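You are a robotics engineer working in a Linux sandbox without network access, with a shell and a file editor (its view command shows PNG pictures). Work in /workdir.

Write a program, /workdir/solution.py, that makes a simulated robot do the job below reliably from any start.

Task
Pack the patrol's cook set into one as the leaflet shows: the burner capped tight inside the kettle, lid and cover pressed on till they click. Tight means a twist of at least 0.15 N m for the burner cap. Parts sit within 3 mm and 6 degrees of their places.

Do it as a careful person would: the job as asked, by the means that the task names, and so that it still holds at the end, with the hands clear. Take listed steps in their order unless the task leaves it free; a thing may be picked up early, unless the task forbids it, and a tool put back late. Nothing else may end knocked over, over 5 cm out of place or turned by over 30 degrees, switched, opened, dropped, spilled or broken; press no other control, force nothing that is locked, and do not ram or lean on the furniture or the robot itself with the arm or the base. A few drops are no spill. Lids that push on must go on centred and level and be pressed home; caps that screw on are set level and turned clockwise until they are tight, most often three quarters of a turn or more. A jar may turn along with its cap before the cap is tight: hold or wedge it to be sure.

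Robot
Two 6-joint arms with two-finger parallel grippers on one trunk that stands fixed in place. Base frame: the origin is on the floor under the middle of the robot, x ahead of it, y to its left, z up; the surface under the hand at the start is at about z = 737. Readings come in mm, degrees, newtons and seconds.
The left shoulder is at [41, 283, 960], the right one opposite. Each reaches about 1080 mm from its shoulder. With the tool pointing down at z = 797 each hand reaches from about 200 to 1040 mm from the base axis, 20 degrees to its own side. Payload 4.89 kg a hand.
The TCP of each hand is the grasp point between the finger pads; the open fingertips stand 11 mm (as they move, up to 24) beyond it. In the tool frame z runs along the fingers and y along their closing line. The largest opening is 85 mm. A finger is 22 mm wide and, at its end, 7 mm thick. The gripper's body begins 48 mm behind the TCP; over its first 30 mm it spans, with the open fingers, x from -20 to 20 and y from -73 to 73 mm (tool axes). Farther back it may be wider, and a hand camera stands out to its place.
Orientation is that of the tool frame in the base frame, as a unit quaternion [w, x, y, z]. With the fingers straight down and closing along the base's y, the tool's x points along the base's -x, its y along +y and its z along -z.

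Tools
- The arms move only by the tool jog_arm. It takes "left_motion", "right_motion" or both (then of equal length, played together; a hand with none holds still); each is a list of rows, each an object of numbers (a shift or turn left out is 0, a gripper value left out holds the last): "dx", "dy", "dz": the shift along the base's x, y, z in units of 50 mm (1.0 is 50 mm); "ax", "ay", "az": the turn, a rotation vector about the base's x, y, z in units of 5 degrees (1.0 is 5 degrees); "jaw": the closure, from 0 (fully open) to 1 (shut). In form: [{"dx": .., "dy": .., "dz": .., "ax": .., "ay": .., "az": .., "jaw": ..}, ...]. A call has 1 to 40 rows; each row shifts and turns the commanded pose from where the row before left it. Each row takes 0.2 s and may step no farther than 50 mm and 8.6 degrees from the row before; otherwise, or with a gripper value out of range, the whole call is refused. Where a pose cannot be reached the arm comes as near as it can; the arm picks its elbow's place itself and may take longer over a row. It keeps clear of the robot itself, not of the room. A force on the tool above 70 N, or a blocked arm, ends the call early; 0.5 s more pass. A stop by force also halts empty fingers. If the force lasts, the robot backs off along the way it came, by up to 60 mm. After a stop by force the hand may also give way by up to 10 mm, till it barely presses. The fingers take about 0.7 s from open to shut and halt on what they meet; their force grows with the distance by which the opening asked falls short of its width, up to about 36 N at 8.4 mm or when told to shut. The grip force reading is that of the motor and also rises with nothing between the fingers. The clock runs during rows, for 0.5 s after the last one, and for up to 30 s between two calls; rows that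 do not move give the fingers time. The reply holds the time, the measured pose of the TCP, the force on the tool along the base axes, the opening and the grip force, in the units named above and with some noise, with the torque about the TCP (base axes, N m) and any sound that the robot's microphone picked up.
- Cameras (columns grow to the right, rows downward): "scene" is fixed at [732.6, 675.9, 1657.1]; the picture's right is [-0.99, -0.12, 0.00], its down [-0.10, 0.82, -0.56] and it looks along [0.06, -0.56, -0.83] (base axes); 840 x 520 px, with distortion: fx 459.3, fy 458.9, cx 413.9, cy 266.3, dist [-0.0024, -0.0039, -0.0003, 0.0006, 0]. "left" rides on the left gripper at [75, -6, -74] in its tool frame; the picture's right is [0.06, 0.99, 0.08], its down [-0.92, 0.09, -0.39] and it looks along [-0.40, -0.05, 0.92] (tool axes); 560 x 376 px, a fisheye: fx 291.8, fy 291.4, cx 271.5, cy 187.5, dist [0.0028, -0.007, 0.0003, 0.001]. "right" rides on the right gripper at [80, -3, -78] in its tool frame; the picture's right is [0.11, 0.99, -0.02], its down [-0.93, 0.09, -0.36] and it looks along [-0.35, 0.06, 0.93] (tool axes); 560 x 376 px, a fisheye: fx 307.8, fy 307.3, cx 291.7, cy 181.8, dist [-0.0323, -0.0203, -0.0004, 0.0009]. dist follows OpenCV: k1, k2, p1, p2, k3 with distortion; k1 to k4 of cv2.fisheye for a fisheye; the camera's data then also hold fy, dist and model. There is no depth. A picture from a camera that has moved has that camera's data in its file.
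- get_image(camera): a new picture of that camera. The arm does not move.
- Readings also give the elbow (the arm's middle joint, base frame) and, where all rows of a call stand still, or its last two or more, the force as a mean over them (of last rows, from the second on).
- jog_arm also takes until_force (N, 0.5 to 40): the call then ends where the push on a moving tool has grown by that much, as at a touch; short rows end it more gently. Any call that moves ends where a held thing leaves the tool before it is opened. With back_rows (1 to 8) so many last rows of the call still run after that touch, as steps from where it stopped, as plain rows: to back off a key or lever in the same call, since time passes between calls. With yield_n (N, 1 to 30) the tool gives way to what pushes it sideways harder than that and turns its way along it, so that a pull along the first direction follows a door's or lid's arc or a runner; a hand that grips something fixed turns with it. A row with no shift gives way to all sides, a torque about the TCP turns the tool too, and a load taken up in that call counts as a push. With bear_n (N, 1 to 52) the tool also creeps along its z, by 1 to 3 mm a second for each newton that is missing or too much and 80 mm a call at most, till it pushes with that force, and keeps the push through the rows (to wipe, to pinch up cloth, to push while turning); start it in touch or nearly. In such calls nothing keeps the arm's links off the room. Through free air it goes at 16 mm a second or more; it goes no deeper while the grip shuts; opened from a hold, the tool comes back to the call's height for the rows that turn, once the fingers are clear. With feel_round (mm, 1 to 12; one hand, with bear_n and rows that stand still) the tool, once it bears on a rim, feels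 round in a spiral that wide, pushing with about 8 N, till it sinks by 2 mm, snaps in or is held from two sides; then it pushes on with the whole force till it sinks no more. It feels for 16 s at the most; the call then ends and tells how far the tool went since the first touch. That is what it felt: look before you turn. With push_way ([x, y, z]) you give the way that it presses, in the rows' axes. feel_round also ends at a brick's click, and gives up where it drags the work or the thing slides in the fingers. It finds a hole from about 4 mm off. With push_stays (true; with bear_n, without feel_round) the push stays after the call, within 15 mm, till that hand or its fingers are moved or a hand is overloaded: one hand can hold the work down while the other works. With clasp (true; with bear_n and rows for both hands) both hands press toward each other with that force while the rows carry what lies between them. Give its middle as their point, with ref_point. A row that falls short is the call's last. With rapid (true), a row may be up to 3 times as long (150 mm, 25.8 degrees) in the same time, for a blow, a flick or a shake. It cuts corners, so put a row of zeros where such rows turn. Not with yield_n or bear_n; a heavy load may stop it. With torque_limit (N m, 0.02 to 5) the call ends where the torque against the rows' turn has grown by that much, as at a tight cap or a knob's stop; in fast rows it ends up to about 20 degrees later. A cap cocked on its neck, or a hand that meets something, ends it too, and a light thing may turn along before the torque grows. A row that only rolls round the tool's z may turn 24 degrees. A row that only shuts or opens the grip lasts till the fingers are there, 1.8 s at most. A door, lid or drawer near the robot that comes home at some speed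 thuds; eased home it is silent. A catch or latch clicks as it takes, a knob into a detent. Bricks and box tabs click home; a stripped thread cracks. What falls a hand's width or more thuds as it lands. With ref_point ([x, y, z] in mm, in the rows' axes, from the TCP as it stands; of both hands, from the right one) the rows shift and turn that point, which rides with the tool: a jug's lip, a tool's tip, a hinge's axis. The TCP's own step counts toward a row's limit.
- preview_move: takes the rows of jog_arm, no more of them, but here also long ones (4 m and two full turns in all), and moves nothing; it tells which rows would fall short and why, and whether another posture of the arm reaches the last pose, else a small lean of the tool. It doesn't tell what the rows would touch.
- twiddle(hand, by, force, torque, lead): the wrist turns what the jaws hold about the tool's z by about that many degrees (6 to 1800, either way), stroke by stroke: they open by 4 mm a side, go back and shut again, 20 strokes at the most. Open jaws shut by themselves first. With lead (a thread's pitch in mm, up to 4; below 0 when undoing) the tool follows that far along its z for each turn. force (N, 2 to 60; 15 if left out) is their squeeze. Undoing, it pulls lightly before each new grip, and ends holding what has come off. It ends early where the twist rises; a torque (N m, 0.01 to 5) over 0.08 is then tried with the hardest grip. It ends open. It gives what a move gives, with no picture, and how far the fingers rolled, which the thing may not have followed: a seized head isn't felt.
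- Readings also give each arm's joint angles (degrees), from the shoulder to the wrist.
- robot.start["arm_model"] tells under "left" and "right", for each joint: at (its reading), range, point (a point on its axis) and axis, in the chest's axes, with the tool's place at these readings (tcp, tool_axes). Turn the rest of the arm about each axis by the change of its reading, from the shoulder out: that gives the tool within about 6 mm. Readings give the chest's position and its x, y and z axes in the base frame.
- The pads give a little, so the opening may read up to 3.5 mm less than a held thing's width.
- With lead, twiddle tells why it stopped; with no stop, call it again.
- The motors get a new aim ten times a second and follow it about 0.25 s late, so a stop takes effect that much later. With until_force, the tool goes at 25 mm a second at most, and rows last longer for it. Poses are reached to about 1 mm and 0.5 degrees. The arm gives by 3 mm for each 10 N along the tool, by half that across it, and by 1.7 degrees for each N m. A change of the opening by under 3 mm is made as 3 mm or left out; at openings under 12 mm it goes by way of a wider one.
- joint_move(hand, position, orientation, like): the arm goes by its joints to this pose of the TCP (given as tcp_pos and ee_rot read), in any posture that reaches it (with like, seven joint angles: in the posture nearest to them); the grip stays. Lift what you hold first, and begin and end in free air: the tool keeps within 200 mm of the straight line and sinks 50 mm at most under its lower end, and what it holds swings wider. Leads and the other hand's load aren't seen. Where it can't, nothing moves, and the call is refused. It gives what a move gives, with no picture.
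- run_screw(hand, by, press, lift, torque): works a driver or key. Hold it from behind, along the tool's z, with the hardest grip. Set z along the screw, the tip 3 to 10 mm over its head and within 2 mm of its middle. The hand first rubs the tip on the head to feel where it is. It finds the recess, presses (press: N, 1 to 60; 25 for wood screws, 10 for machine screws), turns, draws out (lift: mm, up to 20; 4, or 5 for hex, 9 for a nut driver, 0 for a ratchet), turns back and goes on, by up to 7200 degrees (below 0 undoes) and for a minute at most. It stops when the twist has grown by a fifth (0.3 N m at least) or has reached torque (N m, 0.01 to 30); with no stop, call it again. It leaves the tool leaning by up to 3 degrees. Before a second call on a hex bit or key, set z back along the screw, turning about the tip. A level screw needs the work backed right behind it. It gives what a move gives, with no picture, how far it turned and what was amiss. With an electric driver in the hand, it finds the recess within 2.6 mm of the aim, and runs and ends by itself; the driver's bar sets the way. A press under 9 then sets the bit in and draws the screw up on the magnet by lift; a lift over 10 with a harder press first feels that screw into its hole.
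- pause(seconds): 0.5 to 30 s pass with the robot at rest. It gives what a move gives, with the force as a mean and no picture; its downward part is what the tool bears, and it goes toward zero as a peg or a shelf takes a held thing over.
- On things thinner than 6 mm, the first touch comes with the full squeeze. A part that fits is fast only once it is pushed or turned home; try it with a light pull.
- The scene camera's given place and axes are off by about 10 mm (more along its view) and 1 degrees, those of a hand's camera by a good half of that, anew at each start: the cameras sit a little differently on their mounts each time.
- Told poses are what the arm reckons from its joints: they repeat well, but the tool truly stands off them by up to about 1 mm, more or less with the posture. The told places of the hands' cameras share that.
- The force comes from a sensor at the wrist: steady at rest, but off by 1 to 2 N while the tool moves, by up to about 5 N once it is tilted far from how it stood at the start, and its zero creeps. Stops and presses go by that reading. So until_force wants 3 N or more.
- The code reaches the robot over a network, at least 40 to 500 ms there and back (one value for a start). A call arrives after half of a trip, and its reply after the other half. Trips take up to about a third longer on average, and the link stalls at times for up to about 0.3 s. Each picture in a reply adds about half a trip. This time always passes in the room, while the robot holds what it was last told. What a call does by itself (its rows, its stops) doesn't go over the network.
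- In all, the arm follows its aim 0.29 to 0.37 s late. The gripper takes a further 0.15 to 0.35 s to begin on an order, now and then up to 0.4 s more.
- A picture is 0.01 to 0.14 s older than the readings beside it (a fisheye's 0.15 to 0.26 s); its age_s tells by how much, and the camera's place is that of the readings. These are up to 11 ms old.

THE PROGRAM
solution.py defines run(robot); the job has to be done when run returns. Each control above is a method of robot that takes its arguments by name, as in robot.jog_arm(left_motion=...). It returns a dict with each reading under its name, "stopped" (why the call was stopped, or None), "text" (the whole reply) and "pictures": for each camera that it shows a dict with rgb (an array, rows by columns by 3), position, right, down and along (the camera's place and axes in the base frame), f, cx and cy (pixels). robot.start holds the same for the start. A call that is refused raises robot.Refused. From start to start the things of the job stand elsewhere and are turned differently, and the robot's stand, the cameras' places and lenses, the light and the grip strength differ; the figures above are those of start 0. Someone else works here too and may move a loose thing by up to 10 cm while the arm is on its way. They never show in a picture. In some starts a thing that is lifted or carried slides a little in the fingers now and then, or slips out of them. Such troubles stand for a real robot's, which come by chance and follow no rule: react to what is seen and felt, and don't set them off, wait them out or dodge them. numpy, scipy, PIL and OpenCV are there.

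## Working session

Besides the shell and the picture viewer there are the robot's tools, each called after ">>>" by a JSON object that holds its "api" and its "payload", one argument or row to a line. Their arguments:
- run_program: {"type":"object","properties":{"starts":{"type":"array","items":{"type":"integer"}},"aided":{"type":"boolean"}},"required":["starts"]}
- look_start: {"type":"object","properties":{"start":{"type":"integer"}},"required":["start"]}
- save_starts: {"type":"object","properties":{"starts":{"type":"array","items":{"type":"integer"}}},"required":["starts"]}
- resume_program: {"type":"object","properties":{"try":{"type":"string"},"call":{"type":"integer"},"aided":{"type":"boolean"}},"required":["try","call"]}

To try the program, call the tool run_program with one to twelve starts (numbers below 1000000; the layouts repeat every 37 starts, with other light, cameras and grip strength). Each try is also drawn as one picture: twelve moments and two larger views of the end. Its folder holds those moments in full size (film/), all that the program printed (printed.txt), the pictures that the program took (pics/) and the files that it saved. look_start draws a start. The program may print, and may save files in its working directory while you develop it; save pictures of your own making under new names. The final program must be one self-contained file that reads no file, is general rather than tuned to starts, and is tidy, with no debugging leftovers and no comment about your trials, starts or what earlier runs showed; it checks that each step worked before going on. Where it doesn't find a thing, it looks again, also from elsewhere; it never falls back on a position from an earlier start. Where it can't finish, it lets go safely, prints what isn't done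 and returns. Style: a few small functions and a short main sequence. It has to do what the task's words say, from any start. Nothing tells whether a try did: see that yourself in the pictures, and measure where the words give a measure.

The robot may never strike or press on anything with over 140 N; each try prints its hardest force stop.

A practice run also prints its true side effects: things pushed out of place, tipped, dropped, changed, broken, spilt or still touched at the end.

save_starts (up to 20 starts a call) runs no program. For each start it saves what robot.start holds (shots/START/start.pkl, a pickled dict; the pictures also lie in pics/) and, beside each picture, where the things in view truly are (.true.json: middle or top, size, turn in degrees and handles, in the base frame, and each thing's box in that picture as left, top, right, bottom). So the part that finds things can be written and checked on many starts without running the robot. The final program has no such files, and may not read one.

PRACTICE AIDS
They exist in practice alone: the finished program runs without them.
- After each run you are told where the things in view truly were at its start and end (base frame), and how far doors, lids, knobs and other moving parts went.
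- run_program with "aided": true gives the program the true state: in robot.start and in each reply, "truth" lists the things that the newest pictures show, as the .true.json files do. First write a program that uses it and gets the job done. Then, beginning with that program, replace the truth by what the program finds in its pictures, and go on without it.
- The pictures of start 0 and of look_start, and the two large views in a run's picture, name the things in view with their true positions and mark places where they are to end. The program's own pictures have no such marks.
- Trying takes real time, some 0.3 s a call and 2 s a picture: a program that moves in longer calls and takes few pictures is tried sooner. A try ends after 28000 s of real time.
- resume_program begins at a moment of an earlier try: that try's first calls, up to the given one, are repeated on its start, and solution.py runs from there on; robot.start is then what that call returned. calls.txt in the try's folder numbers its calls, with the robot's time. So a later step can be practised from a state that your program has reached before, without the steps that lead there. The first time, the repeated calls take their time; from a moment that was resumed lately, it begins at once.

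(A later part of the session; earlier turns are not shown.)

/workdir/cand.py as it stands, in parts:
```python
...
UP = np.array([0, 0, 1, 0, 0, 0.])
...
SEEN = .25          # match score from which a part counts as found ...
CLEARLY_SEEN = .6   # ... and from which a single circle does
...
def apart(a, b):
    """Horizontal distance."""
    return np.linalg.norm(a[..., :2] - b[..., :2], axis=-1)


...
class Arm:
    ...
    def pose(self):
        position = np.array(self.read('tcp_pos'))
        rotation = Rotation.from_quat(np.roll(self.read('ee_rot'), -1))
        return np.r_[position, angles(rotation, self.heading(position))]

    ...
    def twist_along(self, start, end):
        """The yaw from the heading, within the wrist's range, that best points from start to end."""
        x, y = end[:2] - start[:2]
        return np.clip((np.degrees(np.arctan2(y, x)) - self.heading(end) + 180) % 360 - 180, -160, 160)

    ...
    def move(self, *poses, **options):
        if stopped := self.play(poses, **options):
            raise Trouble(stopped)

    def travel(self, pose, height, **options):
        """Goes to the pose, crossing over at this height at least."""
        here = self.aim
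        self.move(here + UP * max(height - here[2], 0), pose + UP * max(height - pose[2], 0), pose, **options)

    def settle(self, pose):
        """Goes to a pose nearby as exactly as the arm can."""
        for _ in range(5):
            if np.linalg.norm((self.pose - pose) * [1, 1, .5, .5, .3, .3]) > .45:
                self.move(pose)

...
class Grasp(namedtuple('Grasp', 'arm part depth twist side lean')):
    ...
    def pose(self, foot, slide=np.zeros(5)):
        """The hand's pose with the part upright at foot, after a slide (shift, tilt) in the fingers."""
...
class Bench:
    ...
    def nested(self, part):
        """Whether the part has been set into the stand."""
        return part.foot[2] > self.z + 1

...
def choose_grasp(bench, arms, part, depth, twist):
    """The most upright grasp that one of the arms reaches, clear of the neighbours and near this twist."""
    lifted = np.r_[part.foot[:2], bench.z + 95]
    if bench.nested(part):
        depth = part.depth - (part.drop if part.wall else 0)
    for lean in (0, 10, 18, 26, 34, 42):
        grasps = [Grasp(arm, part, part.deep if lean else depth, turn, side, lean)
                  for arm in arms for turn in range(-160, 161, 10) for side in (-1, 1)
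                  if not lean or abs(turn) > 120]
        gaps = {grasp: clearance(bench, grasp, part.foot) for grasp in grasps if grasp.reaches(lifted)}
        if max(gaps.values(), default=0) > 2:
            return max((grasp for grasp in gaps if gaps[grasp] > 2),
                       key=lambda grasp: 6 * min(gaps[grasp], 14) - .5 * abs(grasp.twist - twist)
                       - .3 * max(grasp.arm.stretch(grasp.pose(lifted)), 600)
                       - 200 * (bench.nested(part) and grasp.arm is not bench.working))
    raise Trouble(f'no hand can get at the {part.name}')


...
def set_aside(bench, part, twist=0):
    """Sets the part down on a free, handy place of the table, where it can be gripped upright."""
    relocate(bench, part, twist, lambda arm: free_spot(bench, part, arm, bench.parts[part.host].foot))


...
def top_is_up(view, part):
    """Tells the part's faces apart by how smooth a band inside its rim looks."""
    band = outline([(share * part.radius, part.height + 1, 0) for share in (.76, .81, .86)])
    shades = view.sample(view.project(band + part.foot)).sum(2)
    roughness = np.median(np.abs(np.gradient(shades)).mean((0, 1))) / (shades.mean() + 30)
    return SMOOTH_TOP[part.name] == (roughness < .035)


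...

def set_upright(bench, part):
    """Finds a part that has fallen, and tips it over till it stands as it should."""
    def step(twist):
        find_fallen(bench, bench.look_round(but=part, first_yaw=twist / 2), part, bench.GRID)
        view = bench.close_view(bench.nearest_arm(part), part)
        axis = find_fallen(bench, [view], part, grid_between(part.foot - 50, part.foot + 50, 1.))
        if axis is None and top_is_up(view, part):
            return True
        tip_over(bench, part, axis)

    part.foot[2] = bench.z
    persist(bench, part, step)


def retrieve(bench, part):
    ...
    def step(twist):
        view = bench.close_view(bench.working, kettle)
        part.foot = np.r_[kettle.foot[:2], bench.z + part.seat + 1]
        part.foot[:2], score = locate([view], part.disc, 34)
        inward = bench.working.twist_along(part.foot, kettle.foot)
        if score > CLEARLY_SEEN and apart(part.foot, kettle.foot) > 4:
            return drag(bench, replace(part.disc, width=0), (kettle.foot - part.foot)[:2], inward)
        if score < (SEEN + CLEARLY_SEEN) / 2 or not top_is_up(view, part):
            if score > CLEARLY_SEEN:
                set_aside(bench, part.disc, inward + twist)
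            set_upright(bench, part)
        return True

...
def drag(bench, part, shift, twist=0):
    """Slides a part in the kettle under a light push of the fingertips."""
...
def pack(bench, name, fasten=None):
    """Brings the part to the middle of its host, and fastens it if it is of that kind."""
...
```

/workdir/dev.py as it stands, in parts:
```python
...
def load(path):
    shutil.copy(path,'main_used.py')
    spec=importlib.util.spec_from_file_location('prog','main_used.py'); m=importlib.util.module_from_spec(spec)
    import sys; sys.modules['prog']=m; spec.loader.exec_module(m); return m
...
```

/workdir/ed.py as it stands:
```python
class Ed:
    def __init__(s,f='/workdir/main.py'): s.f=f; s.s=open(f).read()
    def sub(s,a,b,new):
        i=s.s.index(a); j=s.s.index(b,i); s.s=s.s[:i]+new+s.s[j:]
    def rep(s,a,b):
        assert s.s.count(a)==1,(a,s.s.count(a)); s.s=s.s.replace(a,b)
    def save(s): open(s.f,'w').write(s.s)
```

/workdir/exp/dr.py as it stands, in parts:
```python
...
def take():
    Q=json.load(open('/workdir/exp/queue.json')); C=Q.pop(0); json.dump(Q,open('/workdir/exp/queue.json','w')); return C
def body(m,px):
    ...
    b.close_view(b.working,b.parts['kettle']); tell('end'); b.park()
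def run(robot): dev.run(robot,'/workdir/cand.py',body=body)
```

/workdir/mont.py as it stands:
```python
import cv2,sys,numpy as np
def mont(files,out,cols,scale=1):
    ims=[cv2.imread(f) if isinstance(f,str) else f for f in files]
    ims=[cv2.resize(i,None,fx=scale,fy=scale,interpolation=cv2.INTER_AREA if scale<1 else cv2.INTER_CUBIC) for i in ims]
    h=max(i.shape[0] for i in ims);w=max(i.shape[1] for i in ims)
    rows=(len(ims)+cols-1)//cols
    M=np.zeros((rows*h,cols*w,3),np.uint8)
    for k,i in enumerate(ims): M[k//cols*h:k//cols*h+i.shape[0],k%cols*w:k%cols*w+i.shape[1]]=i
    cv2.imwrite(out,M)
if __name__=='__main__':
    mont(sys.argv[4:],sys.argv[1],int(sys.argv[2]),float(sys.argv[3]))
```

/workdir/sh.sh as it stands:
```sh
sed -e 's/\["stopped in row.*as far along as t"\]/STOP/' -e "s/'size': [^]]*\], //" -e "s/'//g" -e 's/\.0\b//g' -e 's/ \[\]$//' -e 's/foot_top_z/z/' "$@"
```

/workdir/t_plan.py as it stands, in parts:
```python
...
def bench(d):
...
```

```bash
cd /workdir && cat > t_jump.py <<'E'
import json,glob,sys,numpy as np,os
n=0
for d in sorted(sum((glob.glob(f'runs/{a}*') for a in sys.argv[1:]),[])):
    if not os.path.exists(d+'/log.json'): continue
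    L=json.load(open(d+'/log.json')); last=None; n+=1
    for l in L:
        if 'kettle' not in l['seen'] or not l['ctx']: continue
        k=np.array(l['truth']['kettle']['centre'][:2]); top=l['ctx'][0]
        if last is not None and 2.1<np.hypot(*(k-last[0]))<30 and not top.startswith(('pack(kettle','centre_pots')): print(d[5:],last[1],l['call'],k-last[0],top[:18],[c.split('(')[0] for c in l['ctx']][2:])
        last=k,l['call']
print(n,'runs')
E
python t_jump.py 056 059 062 068
```

```text
056_start201 340 350 [ 1. -2.] pack(cap) ['confirm', 'close_view']
056_start202 405 415 [-2. -1.] pack(lid) ['press_home', 'lay_fingers_on', 'confirm', 'close_view']
056_start202 460 480 [1. 2.] centre(lid) ['confirm', 'close_view']
056_start204 238 253 [ 2. -3.] pack(cap) ['screw_tight', 'lay_fingers_on', 'confirm', 'close_view']
056_start204 253 265 [2. 1.] pack(cap) ['confirm', 'close_view']
056_start204 323 333 [-2.  2.] centre(simmer ring ['confirm', 'close_view']
056_start204 382 418 [-1. -3.] square_up() ['confirm', 'close_view']
056_start204 420 442 [-1.  2.] centre(lid) ['confirm', 'close_view']
056_start205 219 235 [ 2. -1.] centre(kettle) ['confirm', 'close_view']
059_start201 619 631 [ 1. -2.] pack(cap) ['confirm', 'close_view']
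059_start201 816 828 [-2.  1.] centre(lid) ['confirm', 'close_view']
059_start204 670 679 [-1.  2.] pack(lid) ['press_home', 'lay_fingers_on', 'confirm', 'close_view']
059_start207 561 575 [ 2. -1.] pack(cap) ['confirm', 'close_view']
059_start207 731 737 [-2. -1.] pack(lid) ['press_home', 'lay_fingers_on', 'confirm', 'close_view']
062_start113 608 629 [-1. -2.] square_up() ['centre', 'persist', 'confirm', 'close_view']
062_start120 581 592 [ 2. -1.] pack(simmer ring) ['sits_home', 'lay_fingers_on', 'confirm', 'close_view']
062_start120 701 723 [ 2. -2.] square_up() ['confirm', 'close_view']
062_start120 723 744 [-1.  2.] square_up() ['centre', 'persist', 'confirm', 'close_view']
062_start208 507 531 [-2.  1.] square_up() ['centre', 'persist', 'confirm', 'close_view']
062_start217 642 653 [2. 3.] square_up() ['centre', 'persist', 'confirm', 'close_view']
068_start211 430 442 [ 2. -1.] pack(cap) ['confirm', 'close_view']
068_start221 363 374 [-2. -1.] centre_in_kettle() ['confirm', 'close_view']
068_start221 376 386 [-1. -2.] centre_in_kettle() ['confirm', 'close_view']
068_start221 402 408 [1. 2.] pack(simmer ring) ['sits_home', 'lay_fingers_on', 'confirm', 'close_view']
068_start221 422 433 [-1. -2.] centre_in_kettle() ['confirm', 'close_view']
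068_start221 476 506 [-2.  2.] pack(lid) ['press_home', 'lay_fingers_on', 'confirm', 'close_view']
068_start223 407 417 [ 3. -1.] pack(cap) ['confirm', 'close_view']
068_start223 421 436 [-1. -2.] centre_in_kettle() ['confirm', 'close_view']
068_start223 479 487 [1. 2.] pack(simmer ring) ['sits_home', 'lay_fingers_on', 'confirm', 'close_view']
26 runs
```

```bash
cd /workdir && python - <<'E'
from ed import Ed
import json
e=Ed('/workdir/cand.py')
e.sub('    def travel(self','    def settle(self','''    def travel(self, pose, height, **options):
        """Goes to the pose, crossing over at this height at least; the opening changes only up there."""
        if self.aim[2] < height - 3:
            self.move(self.aim + UP * (height - self.aim[2]))
        self.move(pose + UP * max(height - pose[2], 0), **options)
        if pose[2] < height:
            self.move(pose)

''')
e.save()
Q=[dict(run='068_start224',call=196,part='burner',d=20,on=2),dict(run='068_start224',call=196,part='burner',d=60,on=3)]
Q+=[dict(run='068_start220',call=300,part='cap',d=0,on=2,screw=1),dict(run='068_start220',call=300,part='cap',d=58,on=4),dict(run='068_start220',call=379,part='simmer ring',d=0,on=2)]
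json.dump(Q,open('/workdir/exp/queue.json','w'))
E
```

```text
(no output)
```

>>> {"api": "resume_program", "payload": {
  "try": "068_start224",
  "call": 196,
  "aided": true
}}

```text
start 224: the program ran to its end; ended at 510 s after 42 calls; force stops 0; side effects: none; picture: runs/089_start224/film.png
truly, at the start (base frame, mm): cooker stand middle [780.0, -187.0, 759.0], turned -113.0 degrees; large billy middle [749.0, -401.0, 761.0], turned -92.0 degrees; medium billy middle [573.0, -368.0, 763.0], turned 66.0 degrees; small billy middle [612.0, 16.0, 765.0], turned -91.0 degrees; camp kettle middle [661.0, -565.0, 765.0], turned -12.0 degrees; spirit burner middle [648.0, -255.0, 748.0], turned 151.0 degrees; flame ring middle [1002.0, 139.0, 744.0], turned -132.0 degrees; simmer ring middle [559.0, -230.0, 743.0], turned 158.0 degrees; burner cap middle [610.0, 175.0, 746.0], turned -37.0 degrees; camp kettle lid middle [733.0, 226.0, 747.0], turned -100.0 degrees; cooker cover middle [782.0, 39.0, 772.0], turned -88.0 degrees
truly, at the end (base frame, mm): cooker stand middle [697.0, -140.0, 759.0], turned -107.0 degrees; large billy middle [697.0, -140.0, 765.0], turned -70.0 degrees; medium billy middle [698.0, -139.0, 771.0], turned 88.0 degrees; small billy middle [697.0, -139.0, 776.0], turned -98.0 degrees; camp kettle middle [697.0, -139.0, 780.0], turned 27.0 degrees; spirit burner middle [698.0, -137.0, 767.0], turned 154.0 degrees; flame ring middle [1002.0, 139.0, 744.0], turned -132.0 degrees; simmer ring middle [559.0, -230.0, 743.0], turned 158.0 degrees; burner cap middle [610.0, 175.0, 746.0], turned -37.0 degrees; camp kettle lid middle [733.0, 226.0, 747.0], turned -100.0 degrees; cooker cover middle [782.0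, 39.0, 772.0], turned -88.0 degrees
{'run': '068_start224', 'call': 196, 'part': 'burner', 'd': 20, 'on': 2}
opened at 18.0
fell seen [1. 2.] tilt 0 z [18. 42.] kettle [697.0, -139.0, 780.0] 0 #19
481s #22 burner: staged; trying again
end seen [1. 2.] tilt 0 z [18. 42.] kettle [697.0, -139.0, 780.0] 0 #38
END calls 40 pictures 10 time 510 cpu 0
```

>>> {"api": "resume_program", "payload": {
  "try": "068_start224",
  "call": 196,
  "aided": true
}}

```text
start 224: the program ran to its end; ended at 590 s after 86 calls; force stops 0; side effects: none; picture: runs/090_start224/film.png
truly, at the start (base frame, mm): cooker stand middle [780.0, -187.0, 759.0], turned -113.0 degrees; large billy middle [749.0, -401.0, 761.0], turned -92.0 degrees; medium billy middle [573.0, -368.0, 763.0], turned 66.0 degrees; small billy middle [612.0, 16.0, 765.0], turned -91.0 degrees; camp kettle middle [661.0, -565.0, 765.0], turned -12.0 degrees; spirit burner middle [648.0, -255.0, 748.0], turned 151.0 degrees; flame ring middle [1002.0, 139.0, 744.0], turned -132.0 degrees; simmer ring middle [559.0, -230.0, 743.0], turned 158.0 degrees; burner cap middle [610.0, 175.0, 746.0], turned -37.0 degrees; camp kettle lid middle [733.0, 226.0, 747.0], turned -100.0 degrees; cooker cover middle [782.0, 39.0, 772.0], turned -88.0 degrees
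truly, at the end (base frame, mm): cooker stand middle [697.0, -140.0, 759.0], turned -107.0 degrees; large billy middle [697.0, -140.0, 765.0], turned -70.0 degrees; medium billy middle [698.0, -139.0, 771.0], turned 88.0 degrees; small billy middle [697.0, -139.0, 776.0], turned -98.0 degrees; camp kettle middle [697.0, -139.0, 780.0], turned 27.0 degrees; spirit burner middle [698.0, -139.0, 767.0], turned 70.0 degrees; flame ring middle [1002.0, 139.0, 744.0], turned -132.0 degrees; simmer ring middle [559.0, -230.0, 743.0], turned 158.0 degrees; burner cap middle [610.0, 175.0, 746.0], turned -37.0 degrees; camp kettle lid middle [733.0, 226.0, 747.0], turned -100.0 degrees; cooker cover middle [782.0, 39.0, 772.0], turned -88.0 degrees
{'run': '068_start224', 'call': 196, 'part': 'burner', 'd': 60, 'on': 3}
opened at 54.0
fell seen [ -44. -250.] tilt 0 z [-1. 23.] kettle [697.0, -139.0, 780.0] 0 #19
536s #51 burner: staged; trying again
end seen [1. 0.] tilt 0 z [18. 42.] kettle [697.0, -139.0, 780.0] 0 #82
END calls 84 pictures 29 time 590 cpu 15
```

>>> {"api": "resume_program", "payload": {
  "try": "068_start220",
  "call": 300,
  "aided": true
}}

```text
start 220: the program ran to its end; ended at 865 s after 119 calls; force stops 0; side effects: none; picture: runs/091_start220/film.png
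truly, at the start (base frame, mm): cooker stand middle [867.0, 30.0, 759.0], turned -91.0 degrees; large billy middle [770.0, -137.0, 761.0], turned -76.0 degrees; medium billy middle [946.0, -127.0, 762.0], turned -45.0 degrees; small billy middle [891.0, -361.0, 764.0], turned -79.0 degrees; camp kettle middle [881.0, 274.0, 764.0], turned 58.0 degrees; spirit burner middle [763.0, 494.0, 747.0], turned 137.0 degrees; flame ring middle [706.0, 36.0, 744.0], turned -118.0 degrees; simmer ring middle [723.0, -29.0, 742.0], turned 51.0 degrees; burner cap middle [624.0, 374.0, 745.0], turned 141.0 degrees; camp kettle lid middle [890.0, 419.0, 746.0], turned -132.0 degrees; cooker cover middle [698.0, 244.0, 772.0], turned -75.0 degrees
truly, at the end (base frame, mm): cooker stand middle [692.0, 170.0, 759.0], turned -85.0 degrees; large billy middle [692.0, 170.0, 764.0], turned -54.0 degrees; medium billy middle [692.0, 170.0, 770.0], turned -21.0 degrees; small billy middle [691.0, 170.0, 776.0], turned -41.0 degrees; camp kettle middle [691.0, 173.0, 779.0], turned 50.0 degrees; simmer ring middle [723.0, -29.0, 742.0], turned 51.0 degrees; burner cap middle [686.0, 181.0, 783.0], turned 133.0 degrees; camp kettle lid middle [890.0, 419.0, 746.0], turned -132.0 degrees; cooker cover middle [750.0, 369.0, 772.0], turned -64.0 degrees
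{'run': '068_start220', 'call': 300, 'part': 'cap', 'd': 0, 'on': 2, 'screw': 1}
opened at 0.0
fell seen [-3.  6.] tilt 19 z [30. 66.] kettle [698.0, 160.0, 779.0] 0 #17
722s #35 cap: staged; trying again
753s #55 cap: the fingers did not close on it; trying again
FAILED not found upright on the table: cap
end seen [-5.  8.] tilt 19 z [30. 67.] kettle [691.0, 173.0, 779.0] 0 #115
END calls 117 pictures 38 time 865 cpu 25
```

>>> {"api": "resume_program", "payload": {
  "try": "068_start220",
  "call": 300,
  "aided": true
}}

```text
start 220: the program ran to its end; ended at 900 s after 126 calls; force stops 0; side effects: none; picture: runs/092_start220/film.png
truly, at the start (base frame, mm): cooker stand middle [867.0, 30.0, 759.0], turned -91.0 degrees; large billy middle [770.0, -137.0, 761.0], turned -76.0 degrees; medium billy middle [946.0, -127.0, 762.0], turned -45.0 degrees; small billy middle [891.0, -361.0, 764.0], turned -79.0 degrees; camp kettle middle [881.0, 274.0, 764.0], turned 58.0 degrees; spirit burner middle [763.0, 494.0, 747.0], turned 137.0 degrees; flame ring middle [706.0, 36.0, 744.0], turned -118.0 degrees; simmer ring middle [723.0, -29.0, 742.0], turned 51.0 degrees; burner cap middle [624.0, 374.0, 745.0], turned 141.0 degrees; camp kettle lid middle [890.0, 419.0, 746.0], turned -132.0 degrees; cooker cover middle [698.0, 244.0, 772.0], turned -75.0 degrees
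truly, at the end (base frame, mm): cooker stand middle [697.0, 160.0, 759.0], turned -85.0 degrees; large billy middle [697.0, 160.0, 764.0], turned -54.0 degrees; medium billy middle [697.0, 160.0, 770.0], turned -21.0 degrees; small billy middle [697.0, 160.0, 776.0], turned -40.0 degrees; camp kettle middle [698.0, 160.0, 779.0], turned 48.0 degrees; simmer ring middle [723.0, -29.0, 742.0], turned 51.0 degrees; burner cap middle [697.0, 159.0, 784.0], turned 112.0 degrees; camp kettle lid middle [890.0, 419.0, 746.0], turned -132.0 degrees; cooker cover middle [750.0, 369.0, 772.0], turned -64.0 degrees
{'run': '068_start220', 'call': 300, 'part': 'cap', 'd': 58, 'on': 4}
opened at 59.0
fell seen [-89. 161.] tilt 180 z [ 0. 19.] kettle [698.0, 160.0, 779.0] 0 #15
841s #90 cap: staged; trying again
end seen [-1. -1.] tilt 0 z [39. 59.] kettle [698.0, 160.0, 779.0] 0 #122
END calls 124 pictures 42 time 900 cpu 23
```

>>> {"api": "resume_program", "payload": {
  "try": "068_start220",
  "call": 379,
  "aided": true
}}

```text
start 220: the program ran to its end; ended at 910 s after 54 calls; force stops 0; side effects: none; picture: runs/093_start220/film.png
truly, at the start (base frame, mm): cooker stand middle [867.0, 30.0, 759.0], turned -91.0 degrees; large billy middle [770.0, -137.0, 761.0], turned -76.0 degrees; medium billy middle [946.0, -127.0, 762.0], turned -45.0 degrees; small billy middle [891.0, -361.0, 764.0], turned -79.0 degrees; camp kettle middle [881.0, 274.0, 764.0], turned 58.0 degrees; spirit burner middle [763.0, 494.0, 747.0], turned 137.0 degrees; flame ring middle [706.0, 36.0, 744.0], turned -118.0 degrees; simmer ring middle [723.0, -29.0, 742.0], turned 51.0 degrees; burner cap middle [624.0, 374.0, 745.0], turned 141.0 degrees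; camp kettle lid middle [890.0, 419.0, 746.0], turned -132.0 degrees; cooker cover middle [698.0, 244.0, 772.0], turned -75.0 degrees
truly, at the end (base frame, mm): cooker stand middle [697.0, 160.0, 759.0], turned -85.0 degrees; large billy middle [697.0, 160.0, 764.0], turned -54.0 degrees; medium billy middle [697.0, 160.0, 770.0], turned -22.0 degrees; small billy middle [697.0, 160.0, 776.0], turned -42.0 degrees; camp kettle middle [699.0, 159.0, 779.0], turned 45.0 degrees; simmer ring middle [698.0, 160.0, 787.0], turned 62.0 degrees; burner cap middle [699.0, 159.0, 781.0], turned -160.0 degrees; camp kettle lid middle [890.0, 419.0, 746.0], turned -132.0 degrees; cooker cover middle [750.0, 369.0, 772.0], turned -64.0 degrees
{'run': '068_start220', 'call': 379, 'part': 'simmer ring', 'd': 0, 'on': 2}
opened at 0.0
fell seen [-1.  1.] tilt 0 z [45. 58.] kettle [699.0, 159.0, 779.0] 0 #21
866s #25 simmer ring: staged; trying again
end seen [-1.  1.] tilt 0 z [45. 58.] kettle [699.0, 159.0, 779.0] 0 #50
END calls 52 pictures 10 time 910 cpu 1
```

```bash
cd /workdir && d=runs/091_start220; awk '/> retrieve/{f=1} /> look_round/{f=0} f' $d/trace.txt | grep "#[0-9]* [0-9.]*s\|> drag\|< locate\|< lay\|<!\|> grip\|> carry\|PRINT\|top_is" | sed 's/^ *//; s/stopped in row.*//' | cut -c1-160 | head -70; F=$(ls $d/pics/*.png | sort -V | tail -36 | sed -n '5,11p'); python mont.py v/a.png 3 1 $F
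```

```text
#19 699.7s L 3 [0.0, 0.0, 3.7, 0.0, 0.0, 0.0]   -> [696.6, 160.4, 843.6] F [0.1, -0.2, 0.5] Tz -0.02 gap 0.0  
#20 701.1s L 4 [64.0, -12.3, 26.2, 2.2, 11.9, 0.2] [85.0]  -> [761.2, 147.8, 868.9] F [-0.5, -0.1, 0.0] Tz -0.01 gap 85.1  
< locate [[695.25, 165.9],0.64] ERR [0.2, -0.1] tilt 19 z [765.0, 801.0]
> drag(<cap [695.2, 165.9, 774.9]>, [2.6, -5.84], -54.94)
#22 702.7s L 4 [10.8, 4.0, -24.9, -1.8, -9.2, 0.4] [85.0]  -> [771.4, 152.0, 844.9] F [-0.2, -0.5, 0.6] Tz 0.01 gap 85.1  
< locate [[694.7, 166.99],0.67] ERR [-0.3, 1.0] tilt 19 z [765.0, 801.0]
#24 705.4s L 10 [-76.9, 15.0, -1.4, -1.7, -2.0, -55.0] [0.0]  -> [695.2, 167.2, 843.4] F [0.0, -0.6, 0.0] Tz 0.0 gap 0.0  
#25 706.7s L 3 [-0.2, -0.1, -12.8, -0.2, -0.0, 0.0]   -> [694.8, 167.2, 830.3] F [-0.2, -0.2, 0.5] Tz 0.02 gap 0.0  
#26 709.1s L 16 [-0.0, -0.1, -22.9, 0.1, -0.2, 0.0]  {'until_force': 3.5} -> [695.2, 167.0, 820.1] F [-0.2, -0.3, 1.9] Tz -0.01 gap 0.0 STOP 
< lay_fingers_on 3.54 
#27 710.3s L 3 [-0.1, 0.0, -0.8, 0.0, 0.0, 0.0]   -> [695.2, 167.0, 819.9] F [-0.3, -0.1, 2.8] Tz 0.0 gap 0.0  
#28 711.6s L 3 [-0.1, 0.0, -0.6, 0.0, 0.0, 0.0]   -> [695.3, 166.9, 819.6] F [-0.3, -0.4, 4.9] Tz 0.0 gap 0.0  
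#29 714.0s L 9 [2.6, -5.8, 0.0, 0.0, 0.0, 0.0]   -> [697.6, 161.1, 819.6] F [-0.5, 0.7, 4.2] Tz 0.0 gap 0.0  
#30 715.3s L 3 [0.2, -0.0, 1.7, 0.0, 0.0, 0.0]   -> [697.7, 161.6, 819.9] F [-0.3, 0.3, 1.0] Tz 0.01 gap 0.0  
#31 716.5s L 3 [0.1, -0.0, 0.6, 0.0, 0.0, 0.0]   -> [697.7, 161.5, 820.0] F [-0.6, 0.0, 0.9] Tz 0.02 gap 0.0  
#32 718.2s L 5 [0.0, 0.0, 8.0, 0.0, 0.0, 0.0]   -> [697.3, 161.2, 828.3] F [-0.1, -0.7, -0.1] Tz -0.03 gap 0.0  
#33 719.4s L 3 [0.0, 0.0, 14.8, 0.0, 0.0, 0.0]   -> [697.4, 161.5, 843.0] F [-0.1, -0.3, -0.2] Tz -0.03 gap 0.0  
#34 722.3s L 11 [63.3, -13.3, 26.5, 7.0, 9.3, 54.5] [85.0]  -> [760.4, 148.0, 869.6] F [-0.4, 0.3, 0.1] Tz 0.0 gap 85.1  
< locate [[697.23, 161.49],0.61] ERR [-0.8, 0.5] tilt 18 z [766.0, 801.0]
> top_is_up(<cap [697.2, 161.5, 774.9]>)
< top_is_up True 
<! transfer Trouble staged
PRINT cap: staged; trying again
#36 723.9s L 4 [0, 0, 0, 0, 0, 0] [85.0]  -> [760.4, 148.0, 869.6] F [-0.5, 0.3, 0.3] Tz -0.01 gap 85.1  
#37 726.1s L 8 [0.0, 0.0, 22.0, 0.0, 0.0, 0.0]   -> [760.6, 147.8, 891.4] F [-0.1, 0.2, 0.5] Tz 0.02 gap 85.1  
#38 728.1s L 4 [0, 0, 0, 0, 0, 0] [40.0]  -> [760.6, 147.7, 891.3] F [-0.2, 0.3, 0.4] Tz 0.0 gap 40.0  
#39 730.2s L 4 [13.1, -0.9, -47.2, -1.6, -9.3, -0.0] [85.0]  -> [774.2, 147.0, 844.2] F [-0.1, 0.2, 1.0] Tz -0.02 gap 85.1  
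< locate [[697.47, 161.35],0.35] ERR [-0.5, 0.4] tilt 18 z [766.0, 801.0]
#41 731.8s L 4 [-76.5, 14.3, -1.0, -0.5, -2.7, -0.0] [22.7]  -> [697.1, 161.5, 842.9] F [0.1, -0.4, 0.6] Tz -0.02 gap 22.9  
#42 733.0s L 3 [0.2, -0.1, -12.7, 0.1, 0.1, -0.0]   -> [697.7, 161.3, 830.7] F [-0.3, -0.1, 0.8] Tz 0.0 gap 22.9  
#43 735.3s L 17 [-0.1, 0.0, -23.2, 0.1, 0.1, -0.0]  {'until_force': 3.5} -> [697.9, 160.6, 822.3] F [0.0, -0.3, 2.5] Tz 0.01 gap 22.9 STOP 
< lay_fingers_on 5.92 
#44 736.7s L 3 [0.1, -0.0, 1.0, 0.0, 0.0, 0.0]   -> [698.3, 161.6, 822.8] F [-0.2, -0.3, 1.4] Tz 0.0 gap 22.9  
#45 738.0s L 3 [0.1, -0.0, 0.8, 0.0, 0.0, 0.0]   -> [698.3, 161.4, 823.5] F [0.0, -0.2, 0.6] Tz -0.01 gap 22.9  
#46 739.6s L 5 [0.0, 0.0, 8.0, 0.0, 0.0, 0.0]   -> [698.2, 161.2, 832.0] F [-0.4, -0.3, 0.3] Tz -0.03 gap 22.9  
#47 741.0s L 3 [0.0, 0.0, 11.4, 0.0, 0.0, 0.0]   -> [698.1, 161.4, 843.2] F [-0.5, -0.2, 0.2] Tz -0.04 gap 22.9  
#48 743.4s L 9 [-58.2, 36.9, 236.6, -0.5, -0.2, 11.0] [85.0]  -> [639.9, 198.7, 1079.5] F [-0.1, -0.2, 0.1] Tz -0.01 gap 85.1  
< locate [[721.89, -28.38],0.72] ERR [-1.1, 0.6] tilt 0 z [735.0, 748.0]
< locate [[887.78, 417.64],0.65] ERR [-2.2, -1.4] tilt 0 z [735.0, 757.0]
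< locate [[750.21, 369.82],0.55] ERR [0.2, 0.8] tilt 0 z [735.0, 808.0]
#50 746.0s L 9 [133.2, -51.3, -236.2, 0.4, 3.4, -10.9] [85.0]  -> [773.3, 147.4, 844.0] F [-0.3, 0.0, 0.3] Tz 0.0 gap 85.1  
< locate [[697.73, 160.48],0.34] ERR [-0.3, -0.5] tilt 19 z [766.0, 801.0]
> grip(Grasp(left,<cap [697.7, 160.5, 779.8]>,7.83,40,-1,0))
#52 748.4s L 8 [-75.5, 13.2, -0.5, 0.6, -3.3, 39.9] [51.2]  -> [697.5, 160.5, 843.5] F [0.1, -0.4, 0.4] Tz 0.0 gap 51.1  
#53 749.7s L 3 [0.1, -0.0, -16.6, -0.1, 0.0, 0.1]   -> [697.5, 160.7, 826.6] F [-0.3, 0.2, 1.2] Tz -0.01 gap 51.1  
#54 751.5s L 6 [0.1, -0.1, -14.8, -0.1, 0.0, 0.1]  {'until_force': 3.5} -> [697.5, 160.7, 811.7] F [-0.3, -0.1, 0.8] Tz -0.01 gap 51.1  
#55 753.4s L 4 [0, 0, 0, 0, 0, 0] [0.0]  -> [699.7, 159.1, 820.8] F [0.1, -0.2, 1.3] Tz -0.03 gap 0.0 STOP 
<! grip Trouble the fingers did not close on it
<! transfer Trouble the fingers did not close on it
<! relocate Trouble the fingers did not close on it
<! set_aside Trouble the fingers did not close on it
PRINT cap: the fingers did not close on it; trying again
#56 755.3s L 4 [0, 0, 0, 0, 0, 0] [13.0]  -> [700.1, 158.9, 821.5] F [0.0, -0.6, 4.2] Tz -0.03 gap 12.8  
#57 757.5s L 8 [0.0, 0.0, 22.0, 0.0, 0.0, 0.0]   -> [699.6, 159.1, 841.9] F [-0.7, -0.2, 0.0] Tz -0.02 gap 12.8  
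#58 759.8s L 8 [73.7, -13.0, 1.1, -0.0, 3.5, -39.9] [85.0]  -> [773.7, 145.5, 843.7] F [-0.3, 0.3, 0.6] Tz 0.01 gap 85.1  
< locate [[702.74, 166.9],0.11] ERR [16.7, -14.1] tilt 19 z [765.0, 802.0]
```

View /workdir/v/a.png

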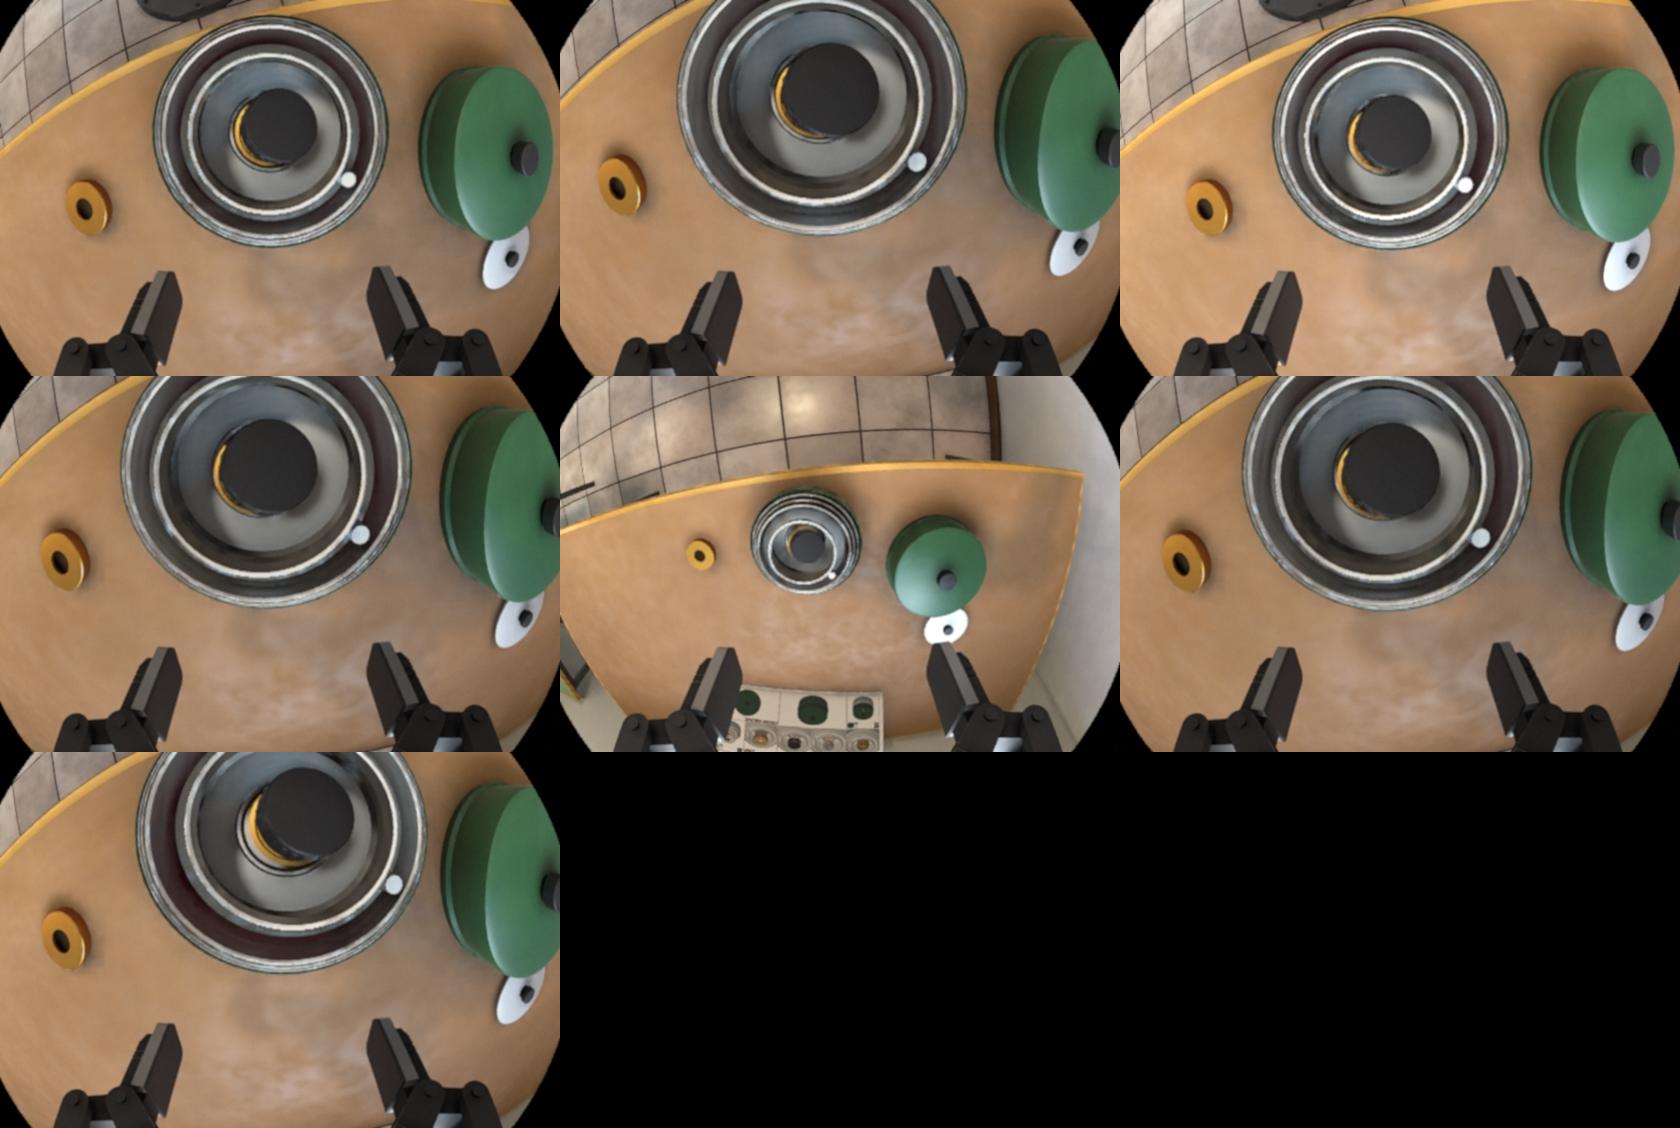

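```bash
cd /workdir && python - <<'E'
from ed import Ed
import json
e=Ed('/workdir/cand.py')
e.rep('''    if bench.nested(part):
        depth = part.depth - (part.drop if part.wall else 0)
''','''    if bench.nested(part) and part.wall:
        depth = part.depth - part.drop
    elif bench.nested(part):   # a cocked part is level across the way that it is off centre
        depth, twist = part.depth, bench.working.twist_along(part.foot, bench.parts[part.host].foot) + twist / 4
''')
e.sub('''        inward = bench.working.twist_along(part.foot, kettle.foot)''','''            set_upright(bench, part)
        return True''','''        if part.host == 'kettle' and score > CLEARLY_SEEN and apart(part.foot, kettle.foot) > 4:
            inward = bench.working.twist_along(part.foot, kettle.foot)
            return drag(bench, replace(part.disc, width=0), (kettle.foot - part.foot)[:2], inward)
        if score < (SEEN + CLEARLY_SEEN) / 2 or not top_is_up(view, part):
            if score > CLEARLY_SEEN:
                set_aside(bench, part.disc, twist)
''')
e.save()
Q=[dict(run='068_start220',call=300,part='cap',d=0,on=2),dict(run='068_start220',call=300,part='cap',d=0,on=2,aside=[5,-3]),dict(run='068_start220',call=379,part='simmer ring',d=0,on=2,aside=[7,0]),dict(run='068_start220',call=276,part='flame ring',d=0,on=2,aside=[-5,0])]
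json.dump(Q,open('/workdir/exp/queue.json','w'))
E
```

```text
(no output)
```

>>> {"api": "resume_program", "payload": {
  "try": "068_start220",
  "call": 300,
  "aided": true
}}

```text
start 220: the program ran to its end; ended at 872 s after 132 calls; force stops 0; side effects: none; picture: runs/094_start220/film.png
truly, at the start (base frame, mm): cooker stand middle [867.0, 30.0, 759.0], turned -91.0 degrees; large billy middle [770.0, -137.0, 761.0], turned -76.0 degrees; medium billy middle [946.0, -127.0, 762.0], turned -45.0 degrees; small billy middle [891.0, -361.0, 764.0], turned -79.0 degrees; camp kettle middle [881.0, 274.0, 764.0], turned 58.0 degrees; spirit burner middle [763.0, 494.0, 747.0], turned 137.0 degrees; flame ring middle [706.0, 36.0, 744.0], turned -118.0 degrees; simmer ring middle [723.0, -29.0, 742.0], turned 51.0 degrees; burner cap middle [624.0, 374.0, 745.0], turned 141.0 degrees; camp kettle lid middle [890.0, 419.0, 746.0], turned -132.0 degrees; cooker cover middle [698.0, 244.0, 772.0], turned -75.0 degrees
truly, at the end (base frame, mm): cooker stand middle [691.0, 162.0, 759.0], turned -84.0 degrees; large billy middle [691.0, 162.0, 764.0], turned -52.0 degrees; medium billy middle [689.0, 163.0, 770.0], turned -20.0 degrees; small billy middle [690.0, 166.0, 776.0], turned -38.0 degrees; camp kettle middle [688.0, 168.0, 779.0], turned 50.0 degrees; simmer ring middle [723.0, -29.0, 742.0], turned 51.0 degrees; burner cap middle [667.0, 171.0, 788.0], turned 170.0 degrees; camp kettle lid middle [890.0, 419.0, 746.0], turned -132.0 degrees; cooker cover middle [750.0, 369.0, 772.0], turned -64.0 degrees
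{'run': '068_start220', 'call': 300, 'part': 'cap', 'd': 0, 'on': 2}
opened at 0.0
fell seen [1. 9.] tilt 19 z [29. 69.] kettle [699.0, 166.0, 779.0] 0 #14
697s #18 cap: staged; trying again
714s #29 cap: no hand can get at the cap; trying again
749s #52 cap: the fingers did not close on it; trying again
766s #62 cap: no hand can get at the cap; trying again
781s #72 cap: no hand can get at the cap; trying again
796s #82 cap: no hand can get at the cap; trying again
811s #92 cap: no hand can get at the cap; trying again
826s #102 cap: no hand can get at the cap; trying again
841s #112 cap: no hand can get at the cap; trying again
857s #122 cap: no hand can get at the cap; trying again
FAILED the cap would not go to its place
end seen [-21.   3.] tilt 0 z [43. 63.] kettle [688.0, 168.0, 779.0] 0 #128
END calls 130 pictures 19 time 872 cpu 2
```

>>> {"api": "resume_program", "payload": {
  "try": "068_start220",
  "call": 300,
  "aided": true
}}

```text
start 220: the program ran to its end; ended at 857 s after 110 calls; force stops 0; side effects: none; picture: runs/095_start220/film.png
truly, at the start (base frame, mm): cooker stand middle [867.0, 30.0, 759.0], turned -91.0 degrees; large billy middle [770.0, -137.0, 761.0], turned -76.0 degrees; medium billy middle [946.0, -127.0, 762.0], turned -45.0 degrees; small billy middle [891.0, -361.0, 764.0], turned -79.0 degrees; camp kettle middle [881.0, 274.0, 764.0], turned 58.0 degrees; spirit burner middle [763.0, 494.0, 747.0], turned 137.0 degrees; flame ring middle [706.0, 36.0, 744.0], turned -118.0 degrees; simmer ring middle [723.0, -29.0, 742.0], turned 51.0 degrees; burner cap middle [624.0, 374.0, 745.0], turned 141.0 degrees; camp kettle lid middle [890.0, 419.0, 746.0], turned -132.0 degrees; cooker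 cover middle [698.0, 244.0, 772.0], turned -75.0 degrees
truly, at the end (base frame, mm): cooker stand middle [790.0, 63.0, 759.0], turned -84.0 degrees; large billy middle [792.0, 60.0, 764.0], turned -51.0 degrees; medium billy middle [795.0, 58.0, 770.0], turned -19.0 degrees; small billy middle [797.0, 56.0, 776.0], turned -38.0 degrees; camp kettle middle [799.0, 55.0, 779.0], turned 49.0 degrees; spirit burner middle [814.0, 43.0, 770.0], turned 103.0 degrees; simmer ring middle [723.0, -29.0, 742.0], turned 51.0 degrees; burner cap middle [814.0, 43.0, 788.0], turned 125.0 degrees; camp kettle lid middle [890.0, 419.0, 746.0], turned -132.0 degrees; cooker cover middle [750.0, 369.0, 772.0], turned -64.0 degrees
{'run': '068_start220', 'call': 300, 'part': 'cap', 'd': 0, 'on': 2, 'aside': [5, -3]}
opened at 6.0
fell seen [-1. -5.] tilt 7 z [37. 64.] kettle [698.0, 160.0, 779.0] 0 #14
697s #17 cap: staged; trying again
FAILED not found upright on the table: cap
end seen [ 15. -12.] tilt 0 z [43. 63.] kettle [799.0, 55.0, 779.0] 0 #106
END calls 108 pictures 39 time 857 cpu 26
```

>>> {"api": "resume_program", "payload": {
  "try": "068_start220",
  "call": 379,
  "aided": true
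}}

```text
start 220: the program ran to its end; ended at 1119 s after 167 calls; force stops 0; side effects: none; picture: runs/096_start220/film.png
truly, at the start (base frame, mm): cooker stand middle [867.0, 30.0, 759.0], turned -91.0 degrees; large billy middle [770.0, -137.0, 761.0], turned -76.0 degrees; medium billy middle [946.0, -127.0, 762.0], turned -45.0 degrees; small billy middle [891.0, -361.0, 764.0], turned -79.0 degrees; camp kettle middle [881.0, 274.0, 764.0], turned 58.0 degrees; spirit burner middle [763.0, 494.0, 747.0], turned 137.0 degrees; flame ring middle [706.0, 36.0, 744.0], turned -118.0 degrees; simmer ring middle [723.0, -29.0, 742.0], turned 51.0 degrees; burner cap middle [624.0, 374.0, 745.0], turned 141.0 degrees; camp kettle lid middle [890.0, 419.0, 746.0], turned -132.0 degrees; cooker cover middle [698.0, 244.0, 772.0], turned -75.0 degrees
truly, at the end (base frame, mm): cooker stand middle [697.0, 160.0, 759.0], turned -85.0 degrees; large billy middle [697.0, 160.0, 764.0], turned -54.0 degrees; medium billy middle [697.0, 160.0, 770.0], turned -22.0 degrees; small billy middle [697.0, 160.0, 776.0], turned -42.0 degrees; camp kettle middle [699.0, 159.0, 779.0], turned 45.0 degrees; simmer ring middle [717.0, 186.0, 779.0], turned 76.0 degrees; burner cap middle [698.0, 159.0, 781.0], turned -160.0 degrees; camp kettle lid middle [890.0, 419.0, 746.0], turned -132.0 degrees; cooker cover middle [750.0, 369.0, 772.0], turned -64.0 degrees
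{'run': '068_start220', 'call': 379, 'part': 'simmer ring', 'd': 0, 'on': 2, 'aside': [7, 0]}
opened at 7.0
fell seen [18. 27.] tilt 51 z [14. 73.] kettle [699.0, 159.0, 779.0] 0 #19
927s #57 simmer ring: the fingers did not close on it; trying again
989s #92 simmer ring: the fingers did not close on it; trying again
1052s #127 simmer ring: the fingers did not close on it; trying again
FAILED no hand can get at the fallen simmer ring
end seen [18. 27.] tilt 51 z [14. 73.] kettle [699.0, 159.0, 779.0] 0 #163
END calls 165 pictures 60 time 1119 cpu 37
```

>>> {"api": "resume_program", "payload": {
  "try": "068_start220",
  "call": 276,
  "aided": true
}}

```text
start 220: the program ran to its end; ended at 1034 s after 236 calls; force stops 0; side effects: none; picture: runs/097_start220/film.png
truly, at the start (base frame, mm): cooker stand middle [867.0, 30.0, 759.0], turned -91.0 degrees; large billy middle [770.0, -137.0, 761.0], turned -76.0 degrees; medium billy middle [946.0, -127.0, 762.0], turned -45.0 degrees; small billy middle [891.0, -361.0, 764.0], turned -79.0 degrees; camp kettle middle [881.0, 274.0, 764.0], turned 58.0 degrees; spirit burner middle [763.0, 494.0, 747.0], turned 137.0 degrees; flame ring middle [706.0, 36.0, 744.0], turned -118.0 degrees; simmer ring middle [723.0, -29.0, 742.0], turned 51.0 degrees; burner cap middle [624.0, 374.0, 745.0], turned 141.0 degrees; camp kettle lid middle [890.0, 419.0, 746.0], turned -132.0 degrees; cooker cover middle [698.0, 244.0, 772.0], turned -75.0 degrees
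truly, at the end (base frame, mm): cooker stand middle [713.0, 144.0, 759.0], turned -86.0 degrees; large billy middle [714.0, 141.0, 764.0], turned -54.0 degrees; medium billy middle [716.0, 138.0, 770.0], turned -22.0 degrees; small billy middle [717.0, 135.0, 776.0], turned -40.0 degrees; camp kettle middle [718.0, 133.0, 779.0], turned 50.0 degrees; spirit burner middle [720.0, 130.0, 766.0], turned 103.0 degrees; flame ring middle [721.0, 131.0, 778.0], turned -98.0 degrees; simmer ring middle [723.0, -29.0, 742.0], turned 51.0 degrees; burner cap middle [624.0, 374.0, 745.0], turned 141.0 degrees; camp kettle lid middle [890.0, 419.0, 746.0], turned -132.0 degrees; cooker cover middle [750.0, 369.0, 772.0], turned -64.0 degrees
{'run': '068_start220', 'call': 276, 'part': 'flame ring', 'd': 0, 'on': 2, 'aside': [-5, 0]}
opened at 5.0
fell seen [-1. -2.] tilt 90 z [28. 71.] kettle [698.0, 160.0, 779.0] 0 #14
661s #18 flame ring: staged; trying again
701s #44 flame ring: the fingers did not close on it; trying again
749s #74 flame ring: the fingers did not close on it; trying again
791s #100 flame ring: the fingers did not close on it; trying again
823s #120 flame ring: the fingers did not close on it; trying again
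858s #140 flame ring: the fingers did not close on it; trying again
894s #160 flame ring: the fingers did not close on it; trying again
915s #171 flame ring: no hand can get at the flame ring; trying again
FAILED not found upright on the table: flame ring
end seen [ 3. -2.] tilt 180 z [34. 51.] kettle [718.0, 133.0, 779.0] 0 #232
END calls 234 pictures 52 time 1034 cpu 33
```

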